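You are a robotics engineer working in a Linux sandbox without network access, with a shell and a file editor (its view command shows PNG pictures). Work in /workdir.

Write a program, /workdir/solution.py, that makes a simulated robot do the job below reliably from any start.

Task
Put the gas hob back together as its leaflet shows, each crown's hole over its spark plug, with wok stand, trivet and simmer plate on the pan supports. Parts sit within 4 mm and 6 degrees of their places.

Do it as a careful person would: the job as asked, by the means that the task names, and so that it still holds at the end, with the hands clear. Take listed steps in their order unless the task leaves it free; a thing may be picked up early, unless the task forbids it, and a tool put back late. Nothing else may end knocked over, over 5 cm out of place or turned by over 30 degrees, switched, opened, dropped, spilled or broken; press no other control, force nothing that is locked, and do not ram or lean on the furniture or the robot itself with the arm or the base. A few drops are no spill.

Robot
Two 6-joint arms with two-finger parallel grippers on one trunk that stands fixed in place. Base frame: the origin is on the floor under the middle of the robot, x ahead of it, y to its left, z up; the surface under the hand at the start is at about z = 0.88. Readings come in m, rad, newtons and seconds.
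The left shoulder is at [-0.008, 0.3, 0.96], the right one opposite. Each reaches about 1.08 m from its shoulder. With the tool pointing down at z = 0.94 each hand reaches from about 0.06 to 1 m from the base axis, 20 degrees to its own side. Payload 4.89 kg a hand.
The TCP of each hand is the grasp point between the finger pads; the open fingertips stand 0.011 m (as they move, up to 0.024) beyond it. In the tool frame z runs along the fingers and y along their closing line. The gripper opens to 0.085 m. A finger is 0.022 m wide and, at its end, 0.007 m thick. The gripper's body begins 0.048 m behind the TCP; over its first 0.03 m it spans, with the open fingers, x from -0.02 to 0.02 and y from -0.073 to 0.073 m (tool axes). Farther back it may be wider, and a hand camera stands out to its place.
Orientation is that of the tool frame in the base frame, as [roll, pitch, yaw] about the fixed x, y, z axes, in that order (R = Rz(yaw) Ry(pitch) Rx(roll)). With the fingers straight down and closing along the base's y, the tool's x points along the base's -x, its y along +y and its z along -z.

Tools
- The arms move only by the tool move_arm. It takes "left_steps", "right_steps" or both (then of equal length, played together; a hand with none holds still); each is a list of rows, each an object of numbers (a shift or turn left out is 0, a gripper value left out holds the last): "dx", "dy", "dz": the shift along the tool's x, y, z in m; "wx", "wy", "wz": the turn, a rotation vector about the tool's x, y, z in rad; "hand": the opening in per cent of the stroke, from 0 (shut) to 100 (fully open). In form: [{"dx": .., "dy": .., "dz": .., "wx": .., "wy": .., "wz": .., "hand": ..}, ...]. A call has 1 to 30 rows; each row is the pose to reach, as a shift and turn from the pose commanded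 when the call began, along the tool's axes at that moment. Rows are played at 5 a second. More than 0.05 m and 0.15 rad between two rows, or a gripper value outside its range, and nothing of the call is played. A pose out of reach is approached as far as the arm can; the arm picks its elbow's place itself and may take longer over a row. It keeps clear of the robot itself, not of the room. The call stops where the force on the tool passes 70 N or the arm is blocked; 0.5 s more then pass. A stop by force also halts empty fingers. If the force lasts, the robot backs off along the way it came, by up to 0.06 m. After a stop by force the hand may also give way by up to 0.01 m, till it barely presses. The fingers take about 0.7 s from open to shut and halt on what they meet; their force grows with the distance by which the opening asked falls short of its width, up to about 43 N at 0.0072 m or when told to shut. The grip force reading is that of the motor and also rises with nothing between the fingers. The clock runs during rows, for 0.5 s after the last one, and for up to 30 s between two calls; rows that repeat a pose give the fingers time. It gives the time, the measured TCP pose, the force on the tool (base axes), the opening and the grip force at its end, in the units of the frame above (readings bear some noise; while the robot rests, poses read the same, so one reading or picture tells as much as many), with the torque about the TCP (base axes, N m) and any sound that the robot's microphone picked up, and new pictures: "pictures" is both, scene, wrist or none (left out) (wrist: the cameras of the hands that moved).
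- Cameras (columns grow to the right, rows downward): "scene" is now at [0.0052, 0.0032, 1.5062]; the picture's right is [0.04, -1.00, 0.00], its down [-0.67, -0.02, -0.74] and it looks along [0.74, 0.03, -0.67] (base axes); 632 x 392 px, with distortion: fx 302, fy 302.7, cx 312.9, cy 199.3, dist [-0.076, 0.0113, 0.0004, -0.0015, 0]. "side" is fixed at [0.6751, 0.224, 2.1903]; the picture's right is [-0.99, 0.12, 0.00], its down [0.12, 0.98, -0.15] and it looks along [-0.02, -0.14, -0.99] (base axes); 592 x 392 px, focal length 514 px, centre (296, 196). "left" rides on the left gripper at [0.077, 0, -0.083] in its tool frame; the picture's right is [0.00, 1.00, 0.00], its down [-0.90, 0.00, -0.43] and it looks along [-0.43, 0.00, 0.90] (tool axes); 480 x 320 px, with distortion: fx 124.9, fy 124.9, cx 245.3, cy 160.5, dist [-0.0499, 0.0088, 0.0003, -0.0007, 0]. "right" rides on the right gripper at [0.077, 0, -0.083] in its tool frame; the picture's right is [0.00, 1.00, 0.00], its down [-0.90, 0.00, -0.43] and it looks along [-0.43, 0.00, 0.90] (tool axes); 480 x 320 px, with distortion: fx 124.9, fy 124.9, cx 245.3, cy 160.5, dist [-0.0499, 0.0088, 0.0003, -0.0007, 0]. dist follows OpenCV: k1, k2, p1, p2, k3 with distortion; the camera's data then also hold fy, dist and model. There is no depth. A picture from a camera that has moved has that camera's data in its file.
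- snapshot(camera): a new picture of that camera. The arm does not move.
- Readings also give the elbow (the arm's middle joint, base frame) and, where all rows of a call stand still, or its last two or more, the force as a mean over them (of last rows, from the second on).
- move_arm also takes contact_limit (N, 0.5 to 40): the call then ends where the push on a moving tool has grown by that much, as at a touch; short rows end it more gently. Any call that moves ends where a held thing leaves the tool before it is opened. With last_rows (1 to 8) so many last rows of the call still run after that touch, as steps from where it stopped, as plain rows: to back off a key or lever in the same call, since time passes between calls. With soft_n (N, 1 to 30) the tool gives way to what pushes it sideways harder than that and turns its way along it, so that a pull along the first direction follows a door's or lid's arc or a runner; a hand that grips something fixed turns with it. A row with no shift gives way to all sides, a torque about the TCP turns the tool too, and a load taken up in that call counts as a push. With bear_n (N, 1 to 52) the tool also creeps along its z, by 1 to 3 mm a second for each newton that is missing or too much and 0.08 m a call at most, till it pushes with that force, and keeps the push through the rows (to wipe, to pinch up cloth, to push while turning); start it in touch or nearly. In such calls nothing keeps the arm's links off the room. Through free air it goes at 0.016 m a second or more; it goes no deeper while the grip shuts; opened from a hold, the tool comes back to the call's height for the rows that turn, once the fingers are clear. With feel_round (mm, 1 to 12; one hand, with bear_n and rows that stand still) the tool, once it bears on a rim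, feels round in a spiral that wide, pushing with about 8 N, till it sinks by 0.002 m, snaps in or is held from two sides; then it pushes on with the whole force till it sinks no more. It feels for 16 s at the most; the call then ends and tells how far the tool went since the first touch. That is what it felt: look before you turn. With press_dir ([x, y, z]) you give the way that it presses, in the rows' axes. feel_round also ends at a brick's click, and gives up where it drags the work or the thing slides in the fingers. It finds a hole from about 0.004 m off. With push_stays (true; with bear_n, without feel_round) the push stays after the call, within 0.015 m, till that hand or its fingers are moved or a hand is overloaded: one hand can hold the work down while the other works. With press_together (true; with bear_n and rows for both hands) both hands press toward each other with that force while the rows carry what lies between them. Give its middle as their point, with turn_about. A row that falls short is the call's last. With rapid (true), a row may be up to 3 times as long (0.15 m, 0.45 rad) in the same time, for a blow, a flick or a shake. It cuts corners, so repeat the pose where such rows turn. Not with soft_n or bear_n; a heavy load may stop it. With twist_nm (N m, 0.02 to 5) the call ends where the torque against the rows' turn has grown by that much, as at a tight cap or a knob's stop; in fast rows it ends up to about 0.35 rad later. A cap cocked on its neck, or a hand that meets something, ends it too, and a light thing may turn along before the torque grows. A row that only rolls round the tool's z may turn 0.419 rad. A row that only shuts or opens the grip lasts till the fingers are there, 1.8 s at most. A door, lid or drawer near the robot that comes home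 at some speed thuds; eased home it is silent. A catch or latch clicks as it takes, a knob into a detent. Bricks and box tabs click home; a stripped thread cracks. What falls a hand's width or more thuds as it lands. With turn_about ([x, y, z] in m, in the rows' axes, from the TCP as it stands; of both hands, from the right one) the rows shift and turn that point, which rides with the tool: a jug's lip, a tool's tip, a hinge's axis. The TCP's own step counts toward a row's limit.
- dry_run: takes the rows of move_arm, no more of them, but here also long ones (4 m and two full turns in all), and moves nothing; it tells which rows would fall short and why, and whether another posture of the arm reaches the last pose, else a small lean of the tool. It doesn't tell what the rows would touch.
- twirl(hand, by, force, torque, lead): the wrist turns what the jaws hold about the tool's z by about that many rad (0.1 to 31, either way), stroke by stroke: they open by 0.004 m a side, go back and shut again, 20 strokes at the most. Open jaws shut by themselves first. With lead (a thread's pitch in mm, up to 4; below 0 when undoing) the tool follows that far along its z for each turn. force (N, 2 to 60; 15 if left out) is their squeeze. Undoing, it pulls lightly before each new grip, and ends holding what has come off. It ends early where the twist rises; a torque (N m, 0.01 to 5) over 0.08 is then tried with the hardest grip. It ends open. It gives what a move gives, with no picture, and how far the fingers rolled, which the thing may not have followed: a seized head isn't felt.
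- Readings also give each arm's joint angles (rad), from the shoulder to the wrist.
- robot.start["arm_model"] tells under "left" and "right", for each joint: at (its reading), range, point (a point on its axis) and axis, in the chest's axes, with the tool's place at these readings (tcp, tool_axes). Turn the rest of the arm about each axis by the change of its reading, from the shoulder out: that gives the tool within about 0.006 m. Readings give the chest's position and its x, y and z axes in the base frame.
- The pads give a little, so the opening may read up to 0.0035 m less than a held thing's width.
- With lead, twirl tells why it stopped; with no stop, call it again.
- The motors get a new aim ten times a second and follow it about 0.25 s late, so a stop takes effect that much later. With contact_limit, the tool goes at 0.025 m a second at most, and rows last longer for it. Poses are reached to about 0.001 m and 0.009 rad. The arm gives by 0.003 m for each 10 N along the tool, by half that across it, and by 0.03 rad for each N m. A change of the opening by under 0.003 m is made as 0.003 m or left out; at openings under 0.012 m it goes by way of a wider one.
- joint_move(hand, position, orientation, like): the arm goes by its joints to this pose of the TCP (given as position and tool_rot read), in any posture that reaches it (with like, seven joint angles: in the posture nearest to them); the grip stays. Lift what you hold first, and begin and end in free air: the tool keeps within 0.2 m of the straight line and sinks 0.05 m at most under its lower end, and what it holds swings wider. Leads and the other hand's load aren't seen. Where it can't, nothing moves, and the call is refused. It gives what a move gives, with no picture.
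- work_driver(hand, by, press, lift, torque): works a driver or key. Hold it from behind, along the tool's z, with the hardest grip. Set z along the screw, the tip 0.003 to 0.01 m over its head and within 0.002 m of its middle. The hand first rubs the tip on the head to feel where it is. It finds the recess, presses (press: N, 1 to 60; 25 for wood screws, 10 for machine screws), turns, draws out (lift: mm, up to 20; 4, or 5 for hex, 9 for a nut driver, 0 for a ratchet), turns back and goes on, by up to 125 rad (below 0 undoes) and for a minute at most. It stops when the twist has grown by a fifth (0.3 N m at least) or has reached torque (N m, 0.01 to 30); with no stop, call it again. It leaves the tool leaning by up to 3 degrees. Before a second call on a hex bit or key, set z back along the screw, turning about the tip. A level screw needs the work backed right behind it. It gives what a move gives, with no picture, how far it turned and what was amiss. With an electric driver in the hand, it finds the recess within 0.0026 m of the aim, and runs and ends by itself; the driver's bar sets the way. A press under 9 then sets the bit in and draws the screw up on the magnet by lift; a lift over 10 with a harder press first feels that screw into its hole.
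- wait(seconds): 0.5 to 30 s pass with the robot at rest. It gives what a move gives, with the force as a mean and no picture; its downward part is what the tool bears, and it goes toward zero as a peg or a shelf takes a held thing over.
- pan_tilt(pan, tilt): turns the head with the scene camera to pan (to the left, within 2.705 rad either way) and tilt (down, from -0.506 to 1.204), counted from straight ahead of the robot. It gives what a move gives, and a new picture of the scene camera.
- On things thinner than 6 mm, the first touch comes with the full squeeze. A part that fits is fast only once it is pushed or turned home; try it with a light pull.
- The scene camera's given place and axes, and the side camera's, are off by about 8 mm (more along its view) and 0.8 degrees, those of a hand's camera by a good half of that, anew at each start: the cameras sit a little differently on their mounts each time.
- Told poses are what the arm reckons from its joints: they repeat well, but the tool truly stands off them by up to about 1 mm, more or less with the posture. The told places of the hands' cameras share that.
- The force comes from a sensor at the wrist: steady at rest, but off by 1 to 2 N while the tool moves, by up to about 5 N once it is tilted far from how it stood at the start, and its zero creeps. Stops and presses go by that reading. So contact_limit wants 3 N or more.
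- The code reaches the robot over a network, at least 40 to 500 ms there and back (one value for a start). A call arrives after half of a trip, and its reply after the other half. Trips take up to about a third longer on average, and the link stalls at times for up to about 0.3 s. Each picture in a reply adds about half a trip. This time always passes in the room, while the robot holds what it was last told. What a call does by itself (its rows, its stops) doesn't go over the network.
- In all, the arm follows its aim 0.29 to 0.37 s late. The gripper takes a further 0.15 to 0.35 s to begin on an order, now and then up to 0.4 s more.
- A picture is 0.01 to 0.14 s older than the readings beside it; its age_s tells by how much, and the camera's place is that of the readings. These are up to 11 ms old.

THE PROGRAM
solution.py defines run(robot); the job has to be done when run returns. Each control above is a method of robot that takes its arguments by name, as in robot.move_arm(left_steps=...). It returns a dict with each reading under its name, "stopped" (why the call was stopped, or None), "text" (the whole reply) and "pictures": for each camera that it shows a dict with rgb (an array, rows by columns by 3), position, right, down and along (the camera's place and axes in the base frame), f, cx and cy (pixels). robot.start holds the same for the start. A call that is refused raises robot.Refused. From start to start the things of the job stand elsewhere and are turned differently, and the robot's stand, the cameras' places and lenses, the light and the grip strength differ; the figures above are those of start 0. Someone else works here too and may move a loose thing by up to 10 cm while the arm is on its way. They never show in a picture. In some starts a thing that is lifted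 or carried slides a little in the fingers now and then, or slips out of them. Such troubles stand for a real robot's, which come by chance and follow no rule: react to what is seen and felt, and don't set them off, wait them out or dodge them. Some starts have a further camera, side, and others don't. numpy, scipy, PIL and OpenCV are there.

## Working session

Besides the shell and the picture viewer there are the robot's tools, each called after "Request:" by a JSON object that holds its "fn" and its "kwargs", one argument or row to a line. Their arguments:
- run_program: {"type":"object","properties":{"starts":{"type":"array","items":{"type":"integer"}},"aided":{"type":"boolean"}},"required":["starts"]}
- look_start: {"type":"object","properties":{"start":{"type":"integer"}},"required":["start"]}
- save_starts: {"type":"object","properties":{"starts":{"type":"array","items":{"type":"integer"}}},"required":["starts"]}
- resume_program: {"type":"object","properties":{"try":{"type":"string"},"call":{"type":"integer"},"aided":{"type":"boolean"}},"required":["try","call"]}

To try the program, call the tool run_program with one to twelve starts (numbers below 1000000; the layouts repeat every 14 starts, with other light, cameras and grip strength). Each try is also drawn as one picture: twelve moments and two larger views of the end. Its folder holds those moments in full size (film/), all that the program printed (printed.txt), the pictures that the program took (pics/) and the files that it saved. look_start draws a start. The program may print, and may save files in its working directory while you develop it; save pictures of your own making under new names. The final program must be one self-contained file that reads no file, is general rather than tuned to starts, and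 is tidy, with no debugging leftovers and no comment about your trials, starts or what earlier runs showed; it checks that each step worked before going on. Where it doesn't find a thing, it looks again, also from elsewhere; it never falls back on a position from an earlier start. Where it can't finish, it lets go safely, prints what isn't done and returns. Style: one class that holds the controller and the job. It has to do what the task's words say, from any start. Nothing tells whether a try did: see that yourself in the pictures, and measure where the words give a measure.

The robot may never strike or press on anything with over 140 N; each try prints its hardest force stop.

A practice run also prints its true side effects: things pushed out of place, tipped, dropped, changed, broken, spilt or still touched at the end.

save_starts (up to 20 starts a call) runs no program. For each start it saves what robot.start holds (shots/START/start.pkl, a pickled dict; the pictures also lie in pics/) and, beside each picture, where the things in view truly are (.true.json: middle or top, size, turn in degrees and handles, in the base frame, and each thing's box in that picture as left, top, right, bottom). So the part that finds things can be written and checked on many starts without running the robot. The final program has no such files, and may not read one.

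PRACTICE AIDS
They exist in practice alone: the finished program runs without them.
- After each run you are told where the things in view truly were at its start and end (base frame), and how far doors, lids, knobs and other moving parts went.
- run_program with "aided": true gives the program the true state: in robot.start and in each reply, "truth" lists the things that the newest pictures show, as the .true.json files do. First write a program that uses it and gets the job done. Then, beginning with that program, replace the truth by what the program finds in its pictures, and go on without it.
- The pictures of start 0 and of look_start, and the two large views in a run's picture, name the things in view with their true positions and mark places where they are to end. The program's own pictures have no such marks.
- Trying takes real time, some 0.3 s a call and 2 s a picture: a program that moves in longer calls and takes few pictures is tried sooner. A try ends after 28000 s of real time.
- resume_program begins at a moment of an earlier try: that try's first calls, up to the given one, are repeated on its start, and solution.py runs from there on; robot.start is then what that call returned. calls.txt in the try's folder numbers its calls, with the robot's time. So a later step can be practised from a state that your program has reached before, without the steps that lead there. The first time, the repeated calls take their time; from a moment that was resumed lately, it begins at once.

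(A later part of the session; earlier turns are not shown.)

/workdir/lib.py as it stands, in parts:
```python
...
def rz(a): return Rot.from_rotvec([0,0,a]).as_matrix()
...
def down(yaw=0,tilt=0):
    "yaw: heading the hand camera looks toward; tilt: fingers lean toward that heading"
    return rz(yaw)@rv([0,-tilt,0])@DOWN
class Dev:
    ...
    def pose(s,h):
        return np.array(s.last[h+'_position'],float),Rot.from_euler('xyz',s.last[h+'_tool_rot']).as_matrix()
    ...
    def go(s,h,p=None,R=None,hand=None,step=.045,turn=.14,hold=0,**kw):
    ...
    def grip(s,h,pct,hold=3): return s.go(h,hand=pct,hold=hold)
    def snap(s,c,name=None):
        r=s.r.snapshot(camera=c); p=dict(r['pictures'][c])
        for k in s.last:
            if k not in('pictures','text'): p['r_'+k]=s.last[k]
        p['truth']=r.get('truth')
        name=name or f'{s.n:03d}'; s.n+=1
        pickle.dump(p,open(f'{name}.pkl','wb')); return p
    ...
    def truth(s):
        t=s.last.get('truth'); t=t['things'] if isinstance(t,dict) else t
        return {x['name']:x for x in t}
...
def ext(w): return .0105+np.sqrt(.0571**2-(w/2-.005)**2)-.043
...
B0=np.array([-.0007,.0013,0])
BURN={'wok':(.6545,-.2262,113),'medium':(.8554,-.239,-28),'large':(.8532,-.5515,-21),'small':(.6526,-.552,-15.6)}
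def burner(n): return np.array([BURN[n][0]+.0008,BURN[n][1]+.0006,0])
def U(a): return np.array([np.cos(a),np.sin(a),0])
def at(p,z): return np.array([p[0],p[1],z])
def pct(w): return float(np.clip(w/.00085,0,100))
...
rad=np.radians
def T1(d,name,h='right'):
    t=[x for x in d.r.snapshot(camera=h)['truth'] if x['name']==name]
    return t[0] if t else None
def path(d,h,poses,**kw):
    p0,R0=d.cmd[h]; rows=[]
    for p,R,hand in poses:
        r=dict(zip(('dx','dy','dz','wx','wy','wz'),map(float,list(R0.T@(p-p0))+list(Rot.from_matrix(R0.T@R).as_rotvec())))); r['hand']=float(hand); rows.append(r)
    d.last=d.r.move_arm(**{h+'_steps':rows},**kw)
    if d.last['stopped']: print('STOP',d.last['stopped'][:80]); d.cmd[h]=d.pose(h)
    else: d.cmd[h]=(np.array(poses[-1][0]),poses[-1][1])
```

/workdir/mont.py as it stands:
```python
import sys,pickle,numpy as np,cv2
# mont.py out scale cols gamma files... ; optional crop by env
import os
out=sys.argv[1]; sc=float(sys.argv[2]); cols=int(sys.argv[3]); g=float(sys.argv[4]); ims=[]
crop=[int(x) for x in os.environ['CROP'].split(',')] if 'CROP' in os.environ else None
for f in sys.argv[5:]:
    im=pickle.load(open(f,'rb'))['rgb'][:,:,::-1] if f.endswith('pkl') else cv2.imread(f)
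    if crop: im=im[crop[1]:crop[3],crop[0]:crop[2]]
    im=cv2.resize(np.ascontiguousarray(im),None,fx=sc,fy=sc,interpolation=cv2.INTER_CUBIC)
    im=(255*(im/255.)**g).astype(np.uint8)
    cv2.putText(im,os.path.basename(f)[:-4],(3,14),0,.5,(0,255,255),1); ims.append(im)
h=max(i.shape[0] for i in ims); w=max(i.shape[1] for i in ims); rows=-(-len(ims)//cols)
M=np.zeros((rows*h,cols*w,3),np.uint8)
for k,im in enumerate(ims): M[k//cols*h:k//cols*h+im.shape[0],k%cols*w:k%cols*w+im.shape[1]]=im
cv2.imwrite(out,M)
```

Request:
{"fn": "resume_program", "kwargs": {
  "try": "024_start0",
  "call": 244,
  "aided": true
}}

```text
start 0: the program ran to its end; ended at 463 s after 9 calls; force stops 0; side effects: none; picture: runs/025_start0/film.png
truly, at the start (base frame, m): medium burner crown middle [0.909, 0.172, 0.889], turned 86.0 degrees; medium burner cap middle [0.809, -0.062, 0.882], turned -90.0 degrees; wok burner crown middle [0.665, 0.255, 0.891], turned -98.0 degrees; wok centre cap middle [0.613, 0.06, 0.882], turned -90.0 degrees; wok burner ring middle [0.615, -0.028, 0.883], turned -90.0 degrees; large burner crown middle [0.795, 0.094, 0.889], turned -153.0 degrees; large burner cap middle [0.738, -0.013, 0.882], turned -90.0 degrees; small burner crown middle [0.536, 0.148, 0.89], turned -10.0 degrees; small burner cap middle [0.839, -0.002, 0.882], turned -90.0 degrees; left pan support middle [1.031, -0.28, 1.077], turned -89.0 degrees; right pan support middle [1.031, -0.56, 1.078], turned -90.0 degrees; wok stand middle [0.4, 0.252, 0.901], turned -77.0 degrees; brass trivet middle [0.454, 0.015, 0.888], turned -93.0 degrees; simmer plate middle [0.364, 0.103, 0.89], turned 133.0 degrees
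truly, at the end (base frame, m): medium burner crown middle [0.961, 0.175, 0.889], turned 96.0 degrees; medium burner cap middle [0.857, -0.239, 0.9], turned -91.0 degrees; wok burner crown middle [0.655, -0.227, 0.904], turned -89.0 degrees; wok centre cap middle [0.611, 0.058, 0.882], turned -92.0 degrees; wok burner ring middle [0.68, -0.116, 0.901], turned -109.0 degrees; large burner crown middle [0.855, -0.552, 0.9], turned -21.0 degrees; large burner cap middle [0.738, -0.02, 0.882], turned -90.0 degrees; small burner crown middle [0.653, -0.553, 0.897], turned -16.0 degrees; small burner cap middle [0.653, -0.552, 0.908], turned -90.0 degrees; left pan support middle [1.031, -0.28, 1.077], turned -89.0 degrees; right pan support middle [1.031, -0.56, 1.078], turned -90.0 degrees; wok stand middle [0.4, 0.252, 0.901], turned -77.0 degrees; brass trivet middle [0.454, 0.015, 0.888], turned -93.0 degrees; simmer plate middle [0.364, 0.103, 0.89], turned 133.0 degrees; soap bar middle [0.659, 0.143, 0.893], turned -36.0 degrees; steel wool scourer middle [0.786, 0.182, 0.896]
truly, parts that move: medium burner knob turns from 0 (shut) to 270 (open) degrees: 0 at the start, 0 to 0 on the way, 0 at the end; wok burner knob turns from 0 (shut) to 270 (open) degrees: 0 at the start, 0 to 0 on the way, 0 at the end; top pan unit pan drawer slides from 0 (shut) to 475 (open) mm: 0 at the start, 0 to 0 on the way, 0 at the end
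floor [0.7366, -0.0007, 0.8946] 0.0852 [0.6, -0.2, 0.7] [0.737, -0.013, 0.882] -90.0 0
side [0.7366, -0.009, 0.8951] 0.0852 [1.0, 1.7, -1.0] [0.738, -0.017, 0.882] -90.0 0
press [0.7365, -0.011, 0.895] 0.0852 [-0.1, 0.6, -0.5] [0.738, -0.019, 0.882] -90.0 0
th3 [0.7367, -0.0109, 0.9001] 0.0852 [0.0, -0.6, 0.0] [0.738, -0.02, 0.882] -90.0 0
th6 [0.7366, -0.0111, 0.905] 0.0852 [0.5, 0.0, -0.2] [0.738, -0.02, 0.882] -90.0 0
```

View /workdir/runs/025_start0/film.png

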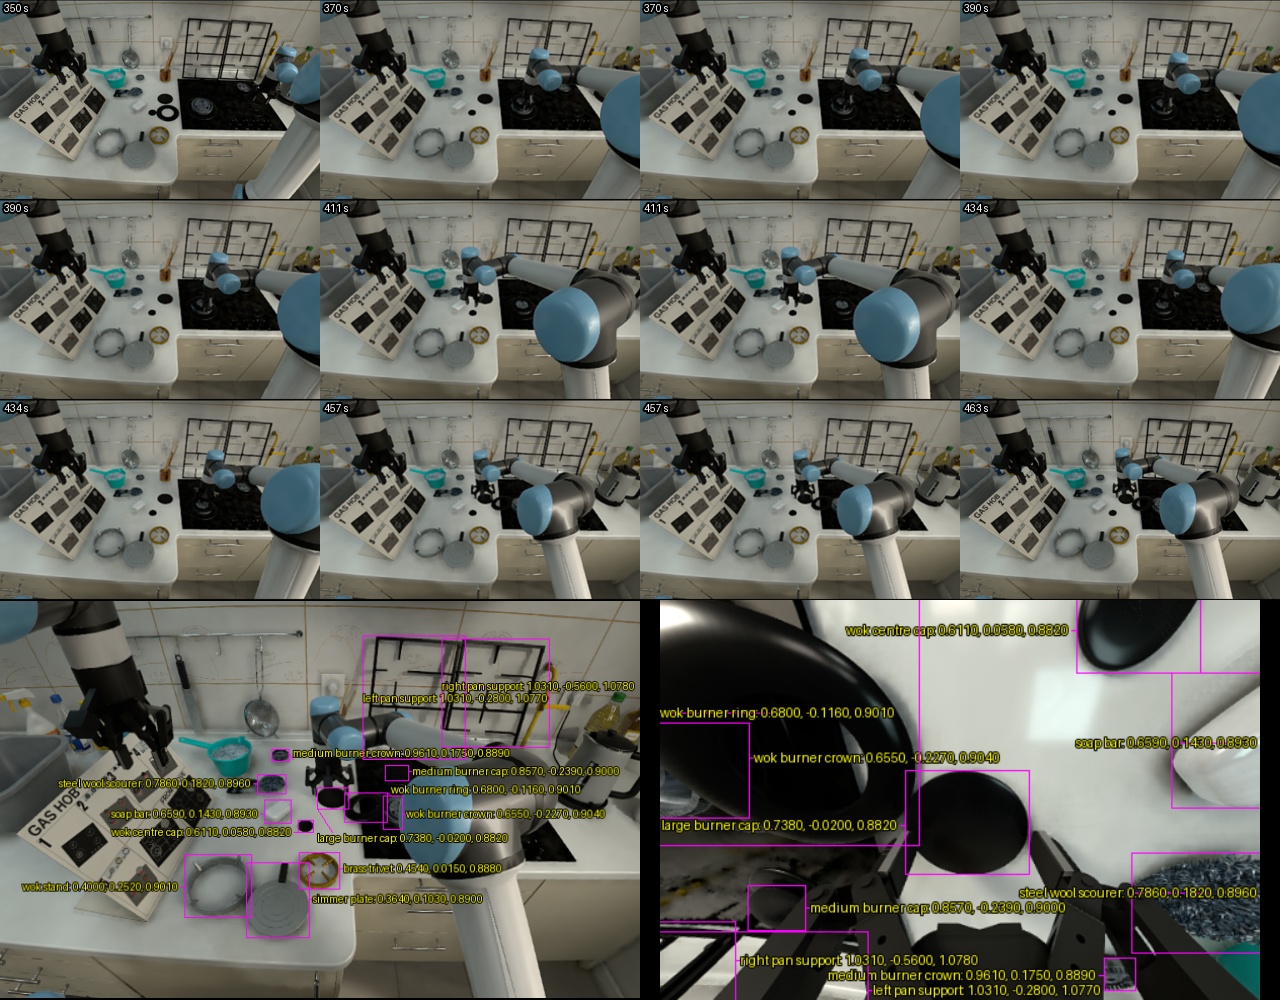

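```bash
cd /workdir; ls runs/025_start0 runs/025_start0/film; paste <(sed -n 176,215p runs/024_start0/calls.txt) <(sed -n 176,215p runs/025_start0/calls.txt) | cut -c1-170
```

```text
runs/025_start0:
calls.txt
film
film.png
pics
printed.txt
side.pkl
solution.py

runs/025_start0/film:
00_350s.png
01_370s.png
02_370s.png
03_390s.png
04_390s.png
05_411s.png
06_411s.png
07_434s.png
08_434s.png
09_457s.png
10_457s.png
11_463s.png
176 348.9 s move_arm	176 348.9 s move_arm
177 349.9 s move_arm	177 349.9 s move_arm
178 350.2 s snapshot	178 350.2 s snapshot
179 354.3 s move_arm	179 354.3 s move_arm
180 354.6 s snapshot	180 354.6 s snapshot
181 358.0 s move_arm	181 358.0 s move_arm
182 359.3 s move_arm	182 359.3 s move_arm
183 361.8 s move_arm	183 361.8 s move_arm
184 363.9 s move_arm	184 363.9 s move_arm
185 364.2 s snapshot	185 364.2 s snapshot
186 366.2 s move_arm	186 366.2 s move_arm
187 367.5 s move_arm	187 367.5 s move_arm
188 369.8 s move_arm	188 369.8 s move_arm
189 371.3 s move_arm	189 371.3 s move_arm
190 373.3 s move_arm	190 373.3 s move_arm
191 374.3 s move_arm	191 374.3 s move_arm
192 375.4 s move_arm	192 375.4 s move_arm
193 377.3 s move_arm	193 377.3 s move_arm
194 378.4 s move_arm	194 378.4 s move_arm
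195 379.5 s move_arm	195 379.5 s move_arm
196 381.2 s move_arm	196 381.2 s move_arm
197 382.2 s move_arm	197 382.2 s move_arm
198 383.4 s move_arm	198 383.4 s move_arm
199 385.2 s move_arm	199 385.2 s move_arm
200 386.3 s move_arm	200 386.3 s move_arm
201 387.4 s move_arm	201 387.4 s move_arm
202 389.2 s move_arm	202 389.0 s move_arm
203 390.3 s move_arm	203 390.0 s move_arm
204 391.4 s move_arm	204 391.1 s move_arm
205 393.1 s move_arm	205 392.9 s move_arm
206 394.2 s move_arm	206 394.0 s move_arm
207 395.3 s move_arm	207 395.1 s move_arm
208 397.0 s move_arm	208 396.9 s move_arm
209 398.9 s move_arm	209 398.9 s move_arm
210 399.9 s move_arm	210 400.0 s move_arm
211 400.2 s snapshot	211 400.3 s snapshot
212 403.1 s move_arm	212 403.1 s move_arm
213 404.4 s move_arm	213 404.4 s move_arm
214 405.6 s move_arm	214 405.7 s move_arm
215 406.7 s move_arm	215 406.8 s move_arm
```

```bash
cd /workdir
cat > solution.py <<'E'
import sys,os; sys.path.insert(0,'/workdir')
from lib import *
def run(robot):
    d=Dev(robot); h='right'; name='large burner cap'; T=d.truth()
    def st(tag,name=name,h='right'):
        L=d.last; t=d.truth().get(name) or T1(d,name,h) or {}; print(tag,L[h+'_position'],L[h+'_grip_width'],L[h+'_ft_force'],t.get('centre'),t.get('yaw'),t.get('tilt')); return t
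    d.go('left',[.3,.35,1.3],down(0))
    c=np.array(T[name]['centre'])+B0; R=down(rad(-90)); w=.05; edge=-.1015+.0006; back=np.sqrt(.0497**2-(w/2)**2)+.011; z=.881+ext(w)
    d.go(h,[c[0],c[1]+back+.003,1.0],R,hand=pct(w)); d.snap(h,'a'); c=np.array(st('pre')['centre'])+B0
    d.go(h,[c[0],c[1]+back+.003,z+.01],R); d.go(h,[c[0],c[1]+back+.003,z],R,step=.004); d.go(h,[c[0]-.005,edge+.0497+back-.006,z],R,step=.004,contact_limit=5); t=st('pushed')
    d.go(h,d.pose(h)[0]+[0,.004,.05],R)
    c=np.array(t['centre'])+B0; e=np.array([0,-1.,0]); Z=np.array([0,0,1.]); D=.099
    def tool(r):
        y=e*np.cos(r)+Z*np.sin(r); z=e*np.sin(r)-Z*np.cos(r); y=-y; return np.column_stack([np.cross(y,z),y,z])
    for r,pr in ((rad(4.5),.002),(rad(4.5),.001),(rad(10),.003)):
        R=tool(r); k=R@[0,.0426,.0108]
        P=at(c-e*(D/2+.003),.88)
        d.go(h,P-k+[0,0,.06],R,hand=100); d.go(h,P-k+[0,0,.008],R); d.go(h,P-k-[0,0,.004],R,step=.002,contact_limit=3); st('floor')
        P=d.pose(h)[0]+k; d.go(h,P-k+e*.008,R,step=.002,contact_limit=4); st('side'); P=d.pose(h)[0]+k; C=P+e*D; d.snap(h,'side')
        d.go(h,P-k+e*pr,R,step=.002,hold=1); st('press')
        for th in (3,6,10,15,20,25,30,35,40,50,60,70,80):
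            t=rad(th); P=C+(D-pr)*(-e*np.cos(t)+Z*np.sin(t)); p0=d.cmd[h][0]
            path(d,h,[(p0+(P-k-p0)*j/3,R,100) for j in (1,2,3)]); x=st(f'th{th}')
            if th in(10,30,60): d.snap(h,f'th{th}')
            if th>5 and x['tilt']<1: break
        else: return
        c=np.array(x['centre'])+B0
E
```

```text
(no output)
```

Request:
{"fn": "run_program", "kwargs": {
  "starts": [0],
  "aided": true
}}

```text
start 0: the program ran to its end; ended at 45 s after 29 calls; force stops 0; side effects: cap large is still touched; picture: runs/026_start0/film.png
truly, at the start (base frame, m): medium burner crown middle [0.909, 0.172, 0.889], turned 86.0 degrees; medium burner cap middle [0.809, -0.062, 0.882], turned -90.0 degrees; wok burner crown middle [0.665, 0.255, 0.891], turned -98.0 degrees; wok centre cap middle [0.613, 0.06, 0.882], turned -90.0 degrees; wok burner ring middle [0.615, -0.028, 0.883], turned -90.0 degrees; large burner crown middle [0.795, 0.094, 0.889], turned -153.0 degrees; large burner cap middle [0.738, -0.013, 0.882], turned -90.0 degrees; small burner crown middle [0.536, 0.148, 0.89], turned -10.0 degrees; small burner cap middle [0.839, -0.002, 0.882], turned -90.0 degrees; left pan support middle [1.031, -0.28, 1.077], turned -89.0 degrees; right pan support middle [1.031, -0.56, 1.078], turned -90.0 degrees; wok stand middle [0.4, 0.252, 0.901], turned -77.0 degrees; brass trivet middle [0.454, 0.015, 0.888], turned -93.0 degrees; simmer plate middle [0.364, 0.103, 0.89], turned 133.0 degrees
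truly, at the end (base frame, m): medium burner crown middle [0.909, 0.172, 0.889], turned 86.0 degrees; medium burner cap middle [0.819, -0.064, 0.882], turned -83.0 degrees; wok burner crown middle [0.665, 0.255, 0.891], turned -98.0 degrees; wok centre cap middle [0.613, 0.06, 0.882], turned -90.0 degrees; wok burner ring middle [0.615, -0.028, 0.883], turned -90.0 degrees; large burner crown middle [0.795, 0.094, 0.889], turned -153.0 degrees; large burner cap middle [0.734, -0.092, 0.929], turned -60.0 degrees; small burner crown middle [0.536, 0.148, 0.89], turned -10.0 degrees; small burner cap middle [0.839, -0.002, 0.882], turned -90.0 degrees; left pan support middle [1.031, -0.28, 1.077], turned -89.0 degrees; right pan support middle [1.031, -0.56, 1.078], turned -90.0 degrees; wok stand middle [0.4, 0.252, 0.901], turned -77.0 degrees; brass trivet middle [0.454, 0.015, 0.888], turned -93.0 degrees; simmer plate middle [0.364, 0.103, 0.89], turned 133.0 degrees; dark wooden spoon middle [0.952, -0.037, 0.99], turned -163.0 degrees; old wooden spoon middle [0.967, -0.038, 1.007], turned -155.0 degrees
pre [0.7371, 0.0451, 0.9984] 0.0504 [0.5, 0.5, -0.6] [0.738, -0.013, 0.882] -90.0 0
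pushed [0.733, 0.0016, 0.9022] 0.0504 [-0.2, 1.9, 0.1] [0.733, -0.053, 0.882] -86.0 0
floor [0.7327, -0.0407, 0.8946] 0.0852 [-0.3, 0.3, 1.3] [0.733, -0.053, 0.882] -86.0 0
side [0.7321, -0.0442, 0.8948] 0.0852 [-0.2, 1.1, -0.1] [0.733, -0.053, 0.882] -86.0 0
press [0.7318, -0.0444, 0.8947] 0.0852 [-0.5, 5.3, -0.6] [0.733, -0.053, 0.882] -85.0 0
th3 [0.732, -0.0442, 0.8994] 0.0852 [0.0, 5.8, -0.6] [0.733, -0.053, 0.885] -86.0 3
th6 [0.7321, -0.0445, 0.9041] 0.0852 [-0.2, 5.5, -0.4] [0.733, -0.053, 0.887] -86.0 5
th10 [0.7321, -0.0458, 0.9116] 0.0852 [0.2, 7.5, -0.1] [0.733, -0.053, 0.891] -85.0 10
th15 [0.7321, -0.0473, 0.9196] 0.0852 [0.1, 5.6, -0.1] [0.734, -0.054, 0.894] -85.0 14
th20 [0.7323, -0.0497, 0.9281] 0.0855 [0.0, 6.3, 0.7] [0.734, -0.055, 0.899] -84.0 19
th25 [0.7321, -0.0527, 0.9362] 0.0855 [-0.4, 6.8, 2.3] [0.734, -0.056, 0.902] -84.0 24
th30 [0.7321, -0.0571, 0.9442] 0.0855 [0.2, 7.1, 3.1] [0.734, -0.058, 0.907] -84.0 30
th35 [0.7325, -0.0619, 0.952] 0.0855 [-0.5, 7.1, 2.9] [0.734, -0.06, 0.91] -83.0 35
th40 [0.732, -0.067, 0.9587] 0.0855 [-0.8, 6.0, 2.6] [0.734, -0.063, 0.914] -83.0 40
th50 [0.7323, -0.0796, 0.9711] 0.0855 [-1.1, 4.7, 4.8] [0.734, -0.069, 0.92] -81.0 51
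th60 [0.7329, -0.0931, 0.98] 0.0852 [0.1, 3.5, 4.3] [0.734, -0.076, 0.924] -80.0 61
th70 [0.7324, -0.1095, 0.9877] 0.0852 [0.1, 2.6, 4.3] [0.734, -0.084, 0.927] -73.0 71
th80 [0.7329, -0.126, 0.9917] 0.0852 [0.1, 1.2, 3.4] [0.734, -0.092, 0.929] -60.0 81
```

```bash
cd /workdir; python mont.py v/a.png 1.3 2 .55 runs/026_start0/{side,th10,th30,th60}.pkl; cat runs/026_start0/calls.txt | tail -16 | tr '\n' ';'
```

```text
14 25.4 s move_arm;15 26.9 s move_arm;16 28.4 s move_arm;17 28.7 s snapshot;18 30.3 s move_arm;19 31.8 s move_arm;20 33.3 s move_arm;21 34.8 s move_arm;22 35.0 s snapshot;23 36.6 s move_arm;24 38.1 s move_arm;25 39.6 s move_arm;26 41.0 s move_arm;27 41.3 s snapshot;28 42.9 s move_arm;29 44.4 s move_arm;
```

View /workdir/v/a.png

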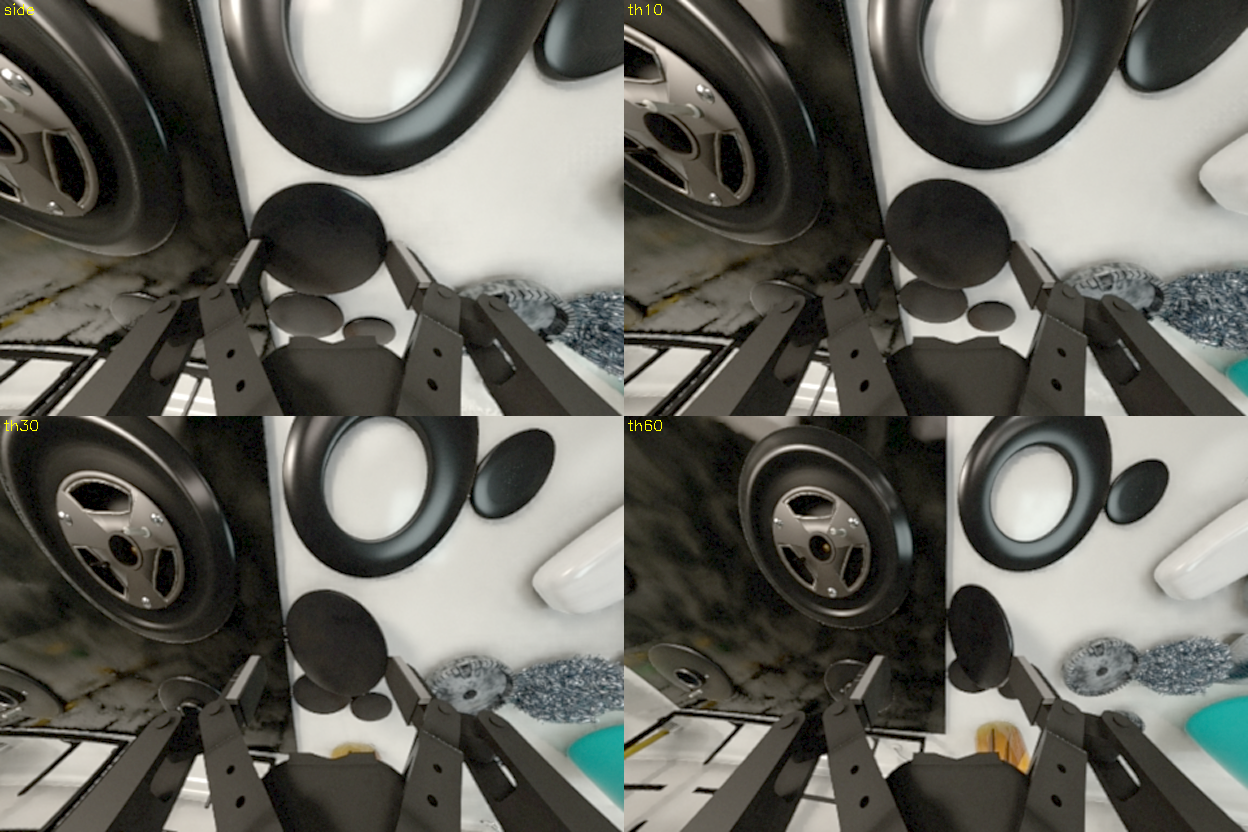

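```bash
cd /workdir
cat > solution.py <<'E'
import sys,os; sys.path.insert(0,'/workdir')
from lib import *
def run(robot):
    d=Dev(robot); h='right'; name='large burner cap'
    def st(tag,name=name,h='right'):
        L=d.last; t=d.truth().get(name) or T1(d,name,h) or {}; print(tag,L[h+'_position'],L[h+'_grip_width'],L[h+'_ft_force'],t.get('centre'),t.get('yaw'),t.get('tilt')); return t
    st('at'); e=np.array([0,-1.,0]); Z=np.array([0,0,1.])
    for j in range(14):
        p0,R=d.cmd[h]; path(d,h,[(p0+e*.0015,R,100)]*2); st(f'in{j}')
        if np.linalg.norm(d.last[h+'_ft_force'])>45: break
    d.snap(h,'in')
E
```

```text
(no output)
```

Request:
{"fn": "resume_program", "kwargs": {
  "try": "026_start0",
  "call": 24,
  "aided": true
}}

```text
start 0: the program ran to its end; ended at 56 s after 15 calls; force stops 0; side effects: cap large is still touched; picture: runs/027_start0/film.png
truly, at the start (base frame, m): medium burner crown middle [0.909, 0.172, 0.889], turned 86.0 degrees; medium burner cap middle [0.809, -0.062, 0.882], turned -90.0 degrees; wok burner crown middle [0.665, 0.255, 0.891], turned -98.0 degrees; wok centre cap middle [0.613, 0.06, 0.882], turned -90.0 degrees; wok burner ring middle [0.615, -0.028, 0.883], turned -90.0 degrees; large burner crown middle [0.795, 0.094, 0.889], turned -153.0 degrees; large burner cap middle [0.738, -0.013, 0.882], turned -90.0 degrees; small burner crown middle [0.536, 0.148, 0.89], turned -10.0 degrees; small burner cap middle [0.839, -0.002, 0.882], turned -90.0 degrees; left pan support middle [1.031, -0.28, 1.077], turned -89.0 degrees; right pan support middle [1.031, -0.56, 1.078], turned -90.0 degrees; wok stand middle [0.4, 0.252, 0.901], turned -77.0 degrees; brass trivet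 middle [0.454, 0.015, 0.888], turned -93.0 degrees; simmer plate middle [0.364, 0.103, 0.89], turned 133.0 degrees
truly, at the end (base frame, m): medium burner crown middle [0.909, 0.172, 0.889], turned 86.0 degrees; medium burner cap middle [0.819, -0.064, 0.882], turned -83.0 degrees; wok burner crown middle [0.665, 0.255, 0.891], turned -98.0 degrees; wok centre cap middle [0.613, 0.06, 0.882], turned -90.0 degrees; wok burner ring middle [0.615, -0.028, 0.883], turned -90.0 degrees; large burner crown middle [0.795, 0.094, 0.889], turned -153.0 degrees; large burner cap middle [0.734, -0.07, 0.92], turned -80.0 degrees; small burner crown middle [0.536, 0.148, 0.89], turned -10.0 degrees; small burner cap middle [0.839, -0.002, 0.882], turned -90.0 degrees; left pan support middle [1.031, -0.28, 1.077], turned -89.0 degrees; right pan support middle [1.031, -0.56, 1.078], turned -90.0 degrees; wok stand middle [0.4, 0.252, 0.901], turned -77.0 degrees; brass trivet middle [0.454, 0.015, 0.888], turned -93.0 degrees; simmer plate middle [0.364, 0.103, 0.89], turned 133.0 degrees; dark wooden spoon middle [0.952, -0.037, 0.99], turned -163.0 degrees; glass jar middle [0.954, -0.011, 0.944], turned -90.0 degrees
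at [0.7321, -0.0669, 0.9586] 0.0855 [-0.8, 6.0, 2.6] [0.734, -0.063, 0.914] -83.0 40
in0 [0.732, -0.0675, 0.9591] 0.0855 [-0.6, 6.7, 4.6] [0.734, -0.063, 0.914] -83.0 41
in1 [0.732, -0.0683, 0.9595] 0.0855 [-0.6, 8.2, 5.7] [0.734, -0.063, 0.914] -82.0 41
in2 [0.7321, -0.0695, 0.9609] 0.0855 [-1.5, 8.9, 6.8] [0.734, -0.064, 0.915] -83.0 42
in3 [0.7319, -0.0706, 0.9616] 0.0855 [-1.0, 11.0, 8.8] [0.734, -0.065, 0.915] -82.0 43
in4 [0.7316, -0.0715, 0.9625] 0.0855 [-0.7, 11.6, 9.2] [0.734, -0.065, 0.916] -82.0 44
in5 [0.7322, -0.0726, 0.9635] 0.0855 [-1.0, 12.5, 10.4] [0.734, -0.065, 0.916] -82.0 45
in6 [0.7319, -0.0731, 0.9639] 0.0855 [-1.4, 14.0, 11.9] [0.734, -0.066, 0.917] -82.0 45
in7 [0.7319, -0.0747, 0.9652] 0.0855 [-1.9, 14.1, 13.4] [0.734, -0.066, 0.917] -82.0 47
in8 [0.7317, -0.0758, 0.9662] 0.0855 [-2.2, 14.6, 14.7] [0.734, -0.067, 0.918] -81.0 47
in9 [0.7318, -0.0768, 0.9668] 0.0855 [-2.1, 15.6, 16.4] [0.734, -0.067, 0.918] -81.0 48
in10 [0.7321, -0.078, 0.9677] 0.0855 [-2.0, 17.8, 18.9] [0.734, -0.068, 0.919] -81.0 49
in11 [0.732, -0.0788, 0.9683] 0.0855 [-2.4, 18.2, 20.3] [0.734, -0.068, 0.919] -81.0 50
in12 [0.7317, -0.0804, 0.9693] 0.0855 [-2.3, 19.0, 21.6] [0.734, -0.069, 0.92] -81.0 51
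in13 [0.7318, -0.0816, 0.9698] 0.0855 [-2.5, 19.2, 22.3] [0.734, -0.07, 0.92] -80.0 52
```

```bash
cd /workdir
cat > solution.py <<'E'
import sys,os; sys.path.insert(0,'/workdir')
from lib import *
def run(robot):
    d=Dev(robot); h='right'; T=d.truth()
    def st(tag,name=None,h='right'):
        name=name or cur; L=d.last; t=d.truth().get(name) or T1(d,name,h) or {}; print(tag,L[h+'_position'],L[h+'_grip_width'],L[h+'_ft_force'],t.get('centre'),t.get('yaw'),t.get('tilt')); return t
    d.go('left',[.3,.35,1.3],down(0))
    cur=name='large burner crown'; c=np.array(T[name]['centre'])+B0; y0=rad(T[name]['yaw']); yaw=rad(45); beta=rad(10); back=.013
    R=down(yaw-np.pi,-beta); k=R@[-.011,0,.0108]; p=c-back*U(yaw); z0=.8974-back*np.tan(beta)
    d.go(h,[.65,-.05,1.05],down(-1.2)); d.go(h,[.72,.05,1.0],R,hand=100); d.go(h,at(p,.91)-k,R); d.go(h,at(p,.90)-k,R); d.go(h,at(p,z0-.020)-k,R,step=.004,hold=1); st('wedge')
    off=at(c,.88)-d.pose(h)[0]
    d.go(h,at(p,.945)-k,R,step=.01)
    b=burner('large'); turn=rad(BURN['large'][2])-y0; R2=rz(turn)@R; off=rz(turn)@off
    d.go(h,[.75,-.15,.96],rz(turn/2)@R); d.go(h,at(b,.93)-off,R2)
    d.go(h,at(b,.905)-off,R2); d.go(h,at(b,.88)-off,R2,step=.002,contact_limit=4); st('touch')
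    p=d.pose(h)[0]; d.go(h,p-U(yaw+turn)*.025,R2,step=.003); d.go(h,at(p-U(yaw+turn)*.025,.97),R2); st('l_end')
    cur=name='large burner cap'
    c=np.array(T[name]['centre'])+B0; R=down(rad(-90)); w=.05; edge=-.1015+.0006; back=np.sqrt(.0497**2-(w/2)**2)+.011; z=.881+ext(w)
    d.go(h,[c[0],c[1]+back+.003,1.0],R,hand=pct(w)); d.snap(h,'a'); c=np.array(st('pre')['centre'])+B0
    d.go(h,[c[0],c[1]+back+.003,z+.01],R); d.go(h,[c[0],c[1]+back+.003,z],R,step=.004); d.go(h,[c[0]-.005,edge+.0497+back-.006,z],R,step=.004,contact_limit=5); t=st('pushed')
    d.go(h,d.pose(h)[0]+[0,.004,.05],R)
    c=np.array(t['centre'])+B0; e=np.array([0,-1.,0]); Z=np.array([0,0,1.]); D=.099
    def tool(r):
        y=e*np.cos(r)+Z*np.sin(r); z=e*np.sin(r)-Z*np.cos(r); y=-y; return np.column_stack([np.cross(y,z),y,z])
    w=.028; H=pct(w); r0=rad(12.5); pr=.0028; kt=np.array([0,w/2,ext(w)]); R=tool(r0); k=R@kt
    P=at(c-e*(D/2+.003),.8815)
    d.go(h,P-k+[0,0,.04],R,hand=H); d.go(h,P-k+[0,0,.008],R); d.go(h,P-k-[0,0,.004],R,step=.002,contact_limit=3); st('floor')
    P=d.pose(h)[0]+k; d.go(h,P-k+e*.008,R,step=.002,contact_limit=4); st('side'); P=d.pose(h)[0]+k; C=P+e*D; d.snap(h,'side')
    d.go(h,P-k+e*pr,R,step=.002,hold=1); st('press')
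    def pose(th):
        t=rad(th); R=tool(r0+(rad(-40)-r0)*np.clip((th-15)/80,0,1)); return C+(D-pr-.001*np.sin(t))*(-e*np.cos(t)+Z*np.sin(t))-R@kt,R,H
    t0=0
    for th in (6,15,30,45,60,75,85,92,100):
        path(d,h,[pose(t0+(th-t0)*j/5) for j in range(1,6)]); x=st(f'th{th}'); t0=th
        if th in(60,100): d.snap(h,f'th{th}')
        if th>5 and x['tilt']<1: return
    p,R=d.cmd[h]; path(d,h,[(p+Z*.002*j,R,H) for j in (1,2,3,3,3)]); st('free'); d.snap(h,'free')
    t=rad(103); R=tool(rad(-13)); u=-e*np.cos(t)+Z*np.sin(t); p=C-e*.0025+u*(D-.022+ext(.005)-.003)
    d.go(h,p,R,step=.005,turn=.08); st('astride'); d.snap(h,'astride'); d.grip(h,0); st('pinch')
    d.go(h,p+Z*.05,R,step=.01); st('up'); d.snap(h,'up')
E
```

```text
(no output)
```

Request:
{"fn": "run_program", "kwargs": {
  "starts": [0],
  "aided": true
}}

```text
start 0: the program ran to its end; ended at 79 s after 43 calls; force stops 0; side effects: cap large is still touched; picture: runs/028_start0/film.png
truly, at the start (base frame, m): medium burner crown middle [0.909, 0.172, 0.889], turned 86.0 degrees; medium burner cap middle [0.809, -0.062, 0.882], turned -90.0 degrees; wok burner crown middle [0.665, 0.255, 0.891], turned -98.0 degrees; wok centre cap middle [0.613, 0.06, 0.882], turned -90.0 degrees; wok burner ring middle [0.615, -0.028, 0.883], turned -90.0 degrees; large burner crown middle [0.795, 0.094, 0.889], turned -153.0 degrees; large burner cap middle [0.738, -0.013, 0.882], turned -90.0 degrees; small burner crown middle [0.536, 0.148, 0.89], turned -10.0 degrees; small burner cap middle [0.839, -0.002, 0.882], turned -90.0 degrees; left pan support middle [1.031, -0.28, 1.077], turned -89.0 degrees; right pan support middle [1.031, -0.56, 1.078], turned -90.0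 degrees; wok stand middle [0.4, 0.252, 0.901], turned -77.0 degrees; brass trivet middle [0.454, 0.015, 0.888], turned -93.0 degrees; simmer plate middle [0.364, 0.103, 0.89], turned 133.0 degrees
truly, at the end (base frame, m): medium burner crown middle [0.909, 0.172, 0.889], turned 86.0 degrees; medium burner cap middle [0.819, -0.065, 0.882], turned -83.0 degrees; wok burner crown middle [0.665, 0.255, 0.891], turned -98.0 degrees; wok centre cap middle [0.613, 0.06, 0.882], turned -90.0 degrees; wok burner ring middle [0.615, -0.028, 0.883], turned -90.0 degrees; large burner crown middle [0.867, -0.552, 0.906], turned -27.0 degrees; large burner cap middle [0.731, -0.11, 0.976], turned 62.0 degrees; small burner crown middle [0.536, 0.148, 0.89], turned -10.0 degrees; small burner cap middle [0.839, -0.002, 0.882], turned -90.0 degrees; left pan support middle [1.031, -0.28, 1.077], turned -89.0 degrees; right pan support middle [1.031, -0.56, 1.078], turned -90.0 degrees; wok stand middle [0.4, 0.252, 0.901], turned -77.0 degrees; brass trivet middle [0.454, 0.015, 0.888], turned -93.0 degrees; simmer plate middle [0.364, 0.103, 0.89], turned 133.0 degrees; dark wooden spoon middle [0.952, -0.037, 0.99], turned -163.0 degrees; old wooden spoon middle [0.967, -0.038, 1.007], turned -155.0 degrees
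truly, parts that move: top pan unit pan drawer slides from 0 (shut) to 475 (open) mm: 0 at the start, 0 to 0 on the way, 0 at the end; gas cock turns from 90 (shut) to 0 (open) degrees: 90 at the start, 90 to 90 on the way, 90 at the end
wedge [0.7918, 0.0926, 0.9066] 0.0864 [-2.9, -2.6, 30.1] [0.794, 0.093, 0.889] -153.0 0
touch [0.8572, -0.5509, 0.9227] 0.0861 [-0.9, 0.3, -0.9] [0.855, -0.552, 0.905] -21.0 3
l_end [0.8827, -0.5524, 0.9701] 0.0852 [0.9, 0.0, 0.2] [0.867, -0.552, 0.906] -27.0 4
pre [0.7387, 0.0443, 1.002] 0.0504 [0.6, 0.3, -0.6] [0.738, -0.013, 0.882] -90.0 0
pushed [0.732, 0.0016, 0.9023] 0.0504 [-0.1, 1.6, -0.3] [0.733, -0.053, 0.882] -86.0 0
floor [0.7322, -0.0078, 0.9072] 0.0285 [0.2, 0.7, 1.5] [0.733, -0.053, 0.882] -86.0 0
side [0.7319, -0.0116, 0.9073] 0.0285 [0.0, 2.3, -0.3] [0.733, -0.053, 0.882] -86.0 0
press [0.7317, -0.0121, 0.9073] 0.0291 [-0.3, 8.1, -1.1] [0.733, -0.053, 0.882] -86.0 0
th6 [0.7323, -0.0126, 0.9171] 0.0291 [0.2, 8.0, -0.2] [0.733, -0.053, 0.887] -86.0 6
th15 [0.7321, -0.015, 0.933] 0.0291 [-0.3, 8.4, 1.3] [0.733, -0.054, 0.895] -86.0 15
th30 [0.7323, -0.0293, 0.9554] 0.0291 [-0.4, 7.8, 3.7] [0.734, -0.058, 0.907] -85.0 30
th45 [0.7319, -0.0484, 0.9728] 0.0291 [-0.7, 6.6, 5.4] [0.733, -0.066, 0.917] -83.0 46
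th60 [0.732, -0.0735, 0.9853] 0.0288 [-1.0, 3.8, 4.8] [0.734, -0.076, 0.924] -80.0 62
th75 [0.7323, -0.1005, 0.9905] 0.0285 [-0.7, 0.6, 3.0] [0.734, -0.089, 0.929] -70.0 77
th85 [0.7324, -0.1182, 0.9898] 0.0285 [-1.1, 0.3, 4.6] [0.734, -0.097, 0.929] -36.0 87
th92 [0.7321, -0.1306, 0.9877] 0.0285 [-0.5, -1.2, 2.6] [0.734, -0.102, 0.929] 34.0 93
th100 [0.7314, -0.1453, 0.985] 0.0285 [-0.6, -1.3, 1.0] [0.733, -0.109, 0.929] 66.0 102
free [0.7322, -0.1444, 0.9898] 0.0285 [-0.1, -1.1, -0.4] [0.731, -0.119, 0.925] 73.0 118
astride [0.7319, -0.1222, 0.9777] 0.0285 [-0.7, 0.5, 0.6] [0.732, -0.115, 0.926] 71.0 113
pinch [0.7319, -0.1221, 0.9778] 0.0045 [-0.8, 0.6, 0.9] [0.732, -0.109, 0.928] 64.0 106
up [0.7318, -0.1219, 1.0265] 0.0045 [-0.3, -0.7, -2.4] [0.731, -0.11, 0.976] 62.0 105
```

```bash
cd /workdir
python - <<'E'
s=open('solution.py').read()
s=s.replace("""st('touch')
""","""st('touch')
    d.last=robot.move_arm(right_steps=[dict(dx=0)]*3,bear_n=8,feel_round=4,press_dir=list(R2.T@[0,0,-1.])); d.cmd[h]=d.pose(h); st('felt')
""")
s+='''    U0=U(rad(-55)); pit=rad(25); f=U0*np.cos(pit)-Z*np.sin(pit); y=-(Z*np.cos(pit)+U0*np.sin(pit)); R=np.column_stack([np.cross(y,f),y,f]); kF=R@[0,.0025,.1017]; top=.9085
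    F=at(b+U0*.0495,top); d.go(h,[.75,-.3,1.06],R,step=.03,turn=.1); d.go(h,F-kF+Z*.03,R,step=.03); st('over'); d.snap(h,'over'); print(d.last['right_joint angles'])
    d.go(h,F-kF+Z*.006,R,step=.01); d.go(h,F-kF-Z*.008,R,step=.002,contact_limit=3); st('touch'); d.snap(h,'touch')
    w=.02; d.grip(h,pct(w)); st('open'); k=R@[0,w/2,ext(w)]
    for r,z in ((.036,.012),(.043,.007),(.047,0),(.056,-.002),(.07,0)):
        d.go(h,at(b-U0*r,top+z)-k,R,step=.003); st(f'r{r}')
    d.go(h,d.pose(h)[0]+Z*.05,R); d.go(h,at(b,1.0)-[.03,0,0],down(0),hand=100); d.snap(h,'end'); st('end'); st('crown','large burner crown')
'''
open('solution.py','w').write(s)
E
```

```text
(no output)
```

Request:
{"fn": "run_program", "kwargs": {
  "starts": [0],
  "aided": true
}}

```text
start 0: the program ran to its end; ended at 124 s after 59 calls; force stops 0; side effects: none; picture: runs/029_start0/film.png
truly, at the start (base frame, m): medium burner crown middle [0.909, 0.172, 0.889], turned 86.0 degrees; medium burner cap middle [0.809, -0.062, 0.882], turned -90.0 degrees; wok burner crown middle [0.665, 0.255, 0.891], turned -98.0 degrees; wok centre cap middle [0.613, 0.06, 0.882], turned -90.0 degrees; wok burner ring middle [0.615, -0.028, 0.883], turned -90.0 degrees; large burner crown middle [0.795, 0.094, 0.889], turned -153.0 degrees; large burner cap middle [0.738, -0.013, 0.882], turned -90.0 degrees; small burner crown middle [0.536, 0.148, 0.89], turned -10.0 degrees; small burner cap middle [0.839, -0.002, 0.882], turned -90.0 degrees; left pan support middle [1.031, -0.28, 1.077], turned -89.0 degrees; right pan support middle [1.031, -0.56, 1.078], turned -90.0 degrees; wok stand middle [0.4, 0.252, 0.901], turned -77.0 degrees; brass trivet middle [0.454,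 0.015, 0.888], turned -93.0 degrees; simmer plate middle [0.364, 0.103, 0.89], turned 133.0 degrees
truly, at the end (base frame, m): medium burner crown middle [0.909, 0.172, 0.889], turned 86.0 degrees; medium burner cap middle [0.819, -0.065, 0.882], turned -83.0 degrees; wok burner crown middle [0.665, 0.255, 0.891], turned -98.0 degrees; wok centre cap middle [0.613, 0.06, 0.882], turned -90.0 degrees; wok burner ring middle [0.615, -0.028, 0.883], turned -90.0 degrees; large burner crown middle [0.854, -0.551, 0.9], turned -20.0 degrees; large burner cap middle [0.857, -0.558, 0.911], turned -48.0 degrees; small burner crown middle [0.536, 0.148, 0.89], turned -10.0 degrees; small burner cap middle [0.839, -0.002, 0.882], turned -90.0 degrees; left pan support middle [1.031, -0.28, 1.077], turned -89.0 degrees; right pan support middle [1.031, -0.56, 1.078], turned -90.0 degrees; wok stand middle [0.4, 0.252, 0.901], turned -77.0 degrees; brass trivet middle [0.454, 0.015, 0.888], turned -93.0 degrees; simmer plate middle [0.364, 0.103, 0.89], turned 133.0 degrees; large burner knob middle [0.533, -0.57, 0.896], turned to 0.0 degrees (shut 0.0, open 270.0); small burner knob middle [0.533, -0.51, 0.896], turned to 0.0 degrees (shut 0.0, open 270.0)
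truly, parts that move: top pan unit pan drawer slides from 0 (shut) to 475 (open) mm: 0 at the start, 0 to 0 on the way, 0 at the end; gas cock turns from 90 (shut) to 0 (open) degrees: 90 at the start, 90 to 90 on the way, 90 at the end; medium burner knob turns from 0 (shut) to 270 (open) degrees: 0 at the start, 0 to 0 on the way, 0 at the end; wok burner knob turns from 0 (shut) to 270 (open) degrees: 0 at the start, 0 to 0 on the way, 0 at the end; small burner knob turns from 0 (shut) to 270 (open) degrees: 0 at the start, 0 to 0 on the way, 0 at the end; large burner knob turns from 0 (shut) to 270 (open) degrees: 0 at the start, 0 to 0 on the way, 0 at the end
82] -87.0 0
side [0.7322, -0.0116, 0.9072] 0.0285 [-0.4, 1.8, 0.0] [0.733, -0.053, 0.882] -87.0 0
press [0.7316, -0.0119, 0.9073] 0.0291 [-0.5, 8.3, -0.3] [0.732, -0.053, 0.882] -86.0 0
th6 [0.7325, -0.0123, 0.9174] 0.0291 [-0.3, 8.5, -0.7] [0.733, -0.053, 0.887] -87.0 6
th15 [0.7324, -0.0151, 0.9331] 0.0291 [-1.0, 8.6, 1.1] [0.733, -0.054, 0.895] -86.0 15
th30 [0.7331, -0.0294, 0.9558] 0.0291 [0.0, 8.9, 3.7] [0.733, -0.058, 0.907] -85.0 31
th45 [0.7323, -0.0488, 0.9731] 0.0291 [-0.9, 5.0, 4.5] [0.733, -0.066, 0.917] -83.0 46
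th60 [0.7326, -0.0734, 0.9854] 0.0288 [-0.5, 4.1, 6.3] [0.733, -0.077, 0.924] -80.0 62
th75 [0.7335, -0.1003, 0.9907] 0.0285 [-0.4, 0.6, 3.0] [0.734, -0.088, 0.929] -72.0 77
th85 [0.7334, -0.119, 0.9899] 0.0285 [-0.2, -0.5, 1.8] [0.734, -0.097, 0.929] -36.0 87
th92 [0.7331, -0.1313, 0.9877] 0.0285 [-0.6, -0.1, 3.5] [0.734, -0.103, 0.929] 40.0 94
th100 [0.7333, -0.1449, 0.9854] 0.0285 [-0.8, -0.5, 1.3] [0.734, -0.109, 0.929] 70.0 102
free [0.7331, -0.1444, 0.9904] 0.0285 [-0.9, -1.1, -0.3] [0.731, -0.119, 0.925] 74.0 118
astride [0.7318, -0.1218, 0.9773] 0.0285 [0.9, -0.2, -0.2] [0.731, -0.115, 0.926] 71.0 113
pinch [0.732, -0.122, 0.9775] 0.0045 [1.0, -0.3, 0.3] [0.731, -0.109, 0.928] 64.0 106
up [0.7322, -0.1218, 1.0266] 0.0045 [0.1, -0.5, -2.3] [0.732, -0.11, 0.977] 62.0 105
over [0.8316, -0.5168, 0.9835] 0.0045 [0.4, 2.7, -2.5] [0.857, -0.556, 0.96] -46.0 27
[-0.079, 0.752, 0.0, 1.564, 3.255, 2.347, -1.096]
touch [0.8298, -0.5173, 0.9487] 0.0045 [0.4, 1.9, -1.4] [0.856, -0.556, 0.926] -46.0 26
open [0.8299, -0.5174, 0.9486] 0.0201 [0.6, 2.0, -1.8] [0.856, -0.558, 0.923] -47.0 20
r0.036 [0.8233, -0.5065, 0.9394] 0.0201 [0.7, 2.3, -1.2] [0.856, -0.557, 0.917] -47.0 11
r0.043 [0.8188, -0.5004, 0.9361] 0.0201 [0.6, 2.0, -0.6] [0.857, -0.558, 0.911] -48.0 2
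r0.047 [0.8171, -0.4988, 0.931] 0.0201 [1.0, 2.4, -0.2] [0.857, -0.558, 0.911] -48.0 2
STOP right stopped in row 4 (right hand): the arm was blocked (forearm on something ou [ 0.8135 -0.4969  0.9311] [0.1, 1.5, -0.6]
r0.056 [0.8135, -0.4969, 0.9311] 0.0201 [0.1, 1.5, -0.6] [0.857, -0.558, 0.911] -48.0 2
STOP right stopped in row 7 (right hand): the arm was blocked; the commanded pose is n [ 0.8068 -0.4842  0.9322] [0.9, 1.2, -0.4]
r0.07 [0.8068, -0.4842, 0.9322] 0.0201 [0.9, 1.2, -0.4] [0.857, -0.558, 0.911] -48.0 2
end [0.8236, -0.5514, 0.9996] 0.0852 [0.2, 0.2, -0.7] [0.857, -0.558, 0.911] -48.0 2
crown [0.8236, -0.5514, 0.9996] 0.0852 [0.2, 0.2, -0.7] [0.854, -0.551, 0.9] -20.0 0
```

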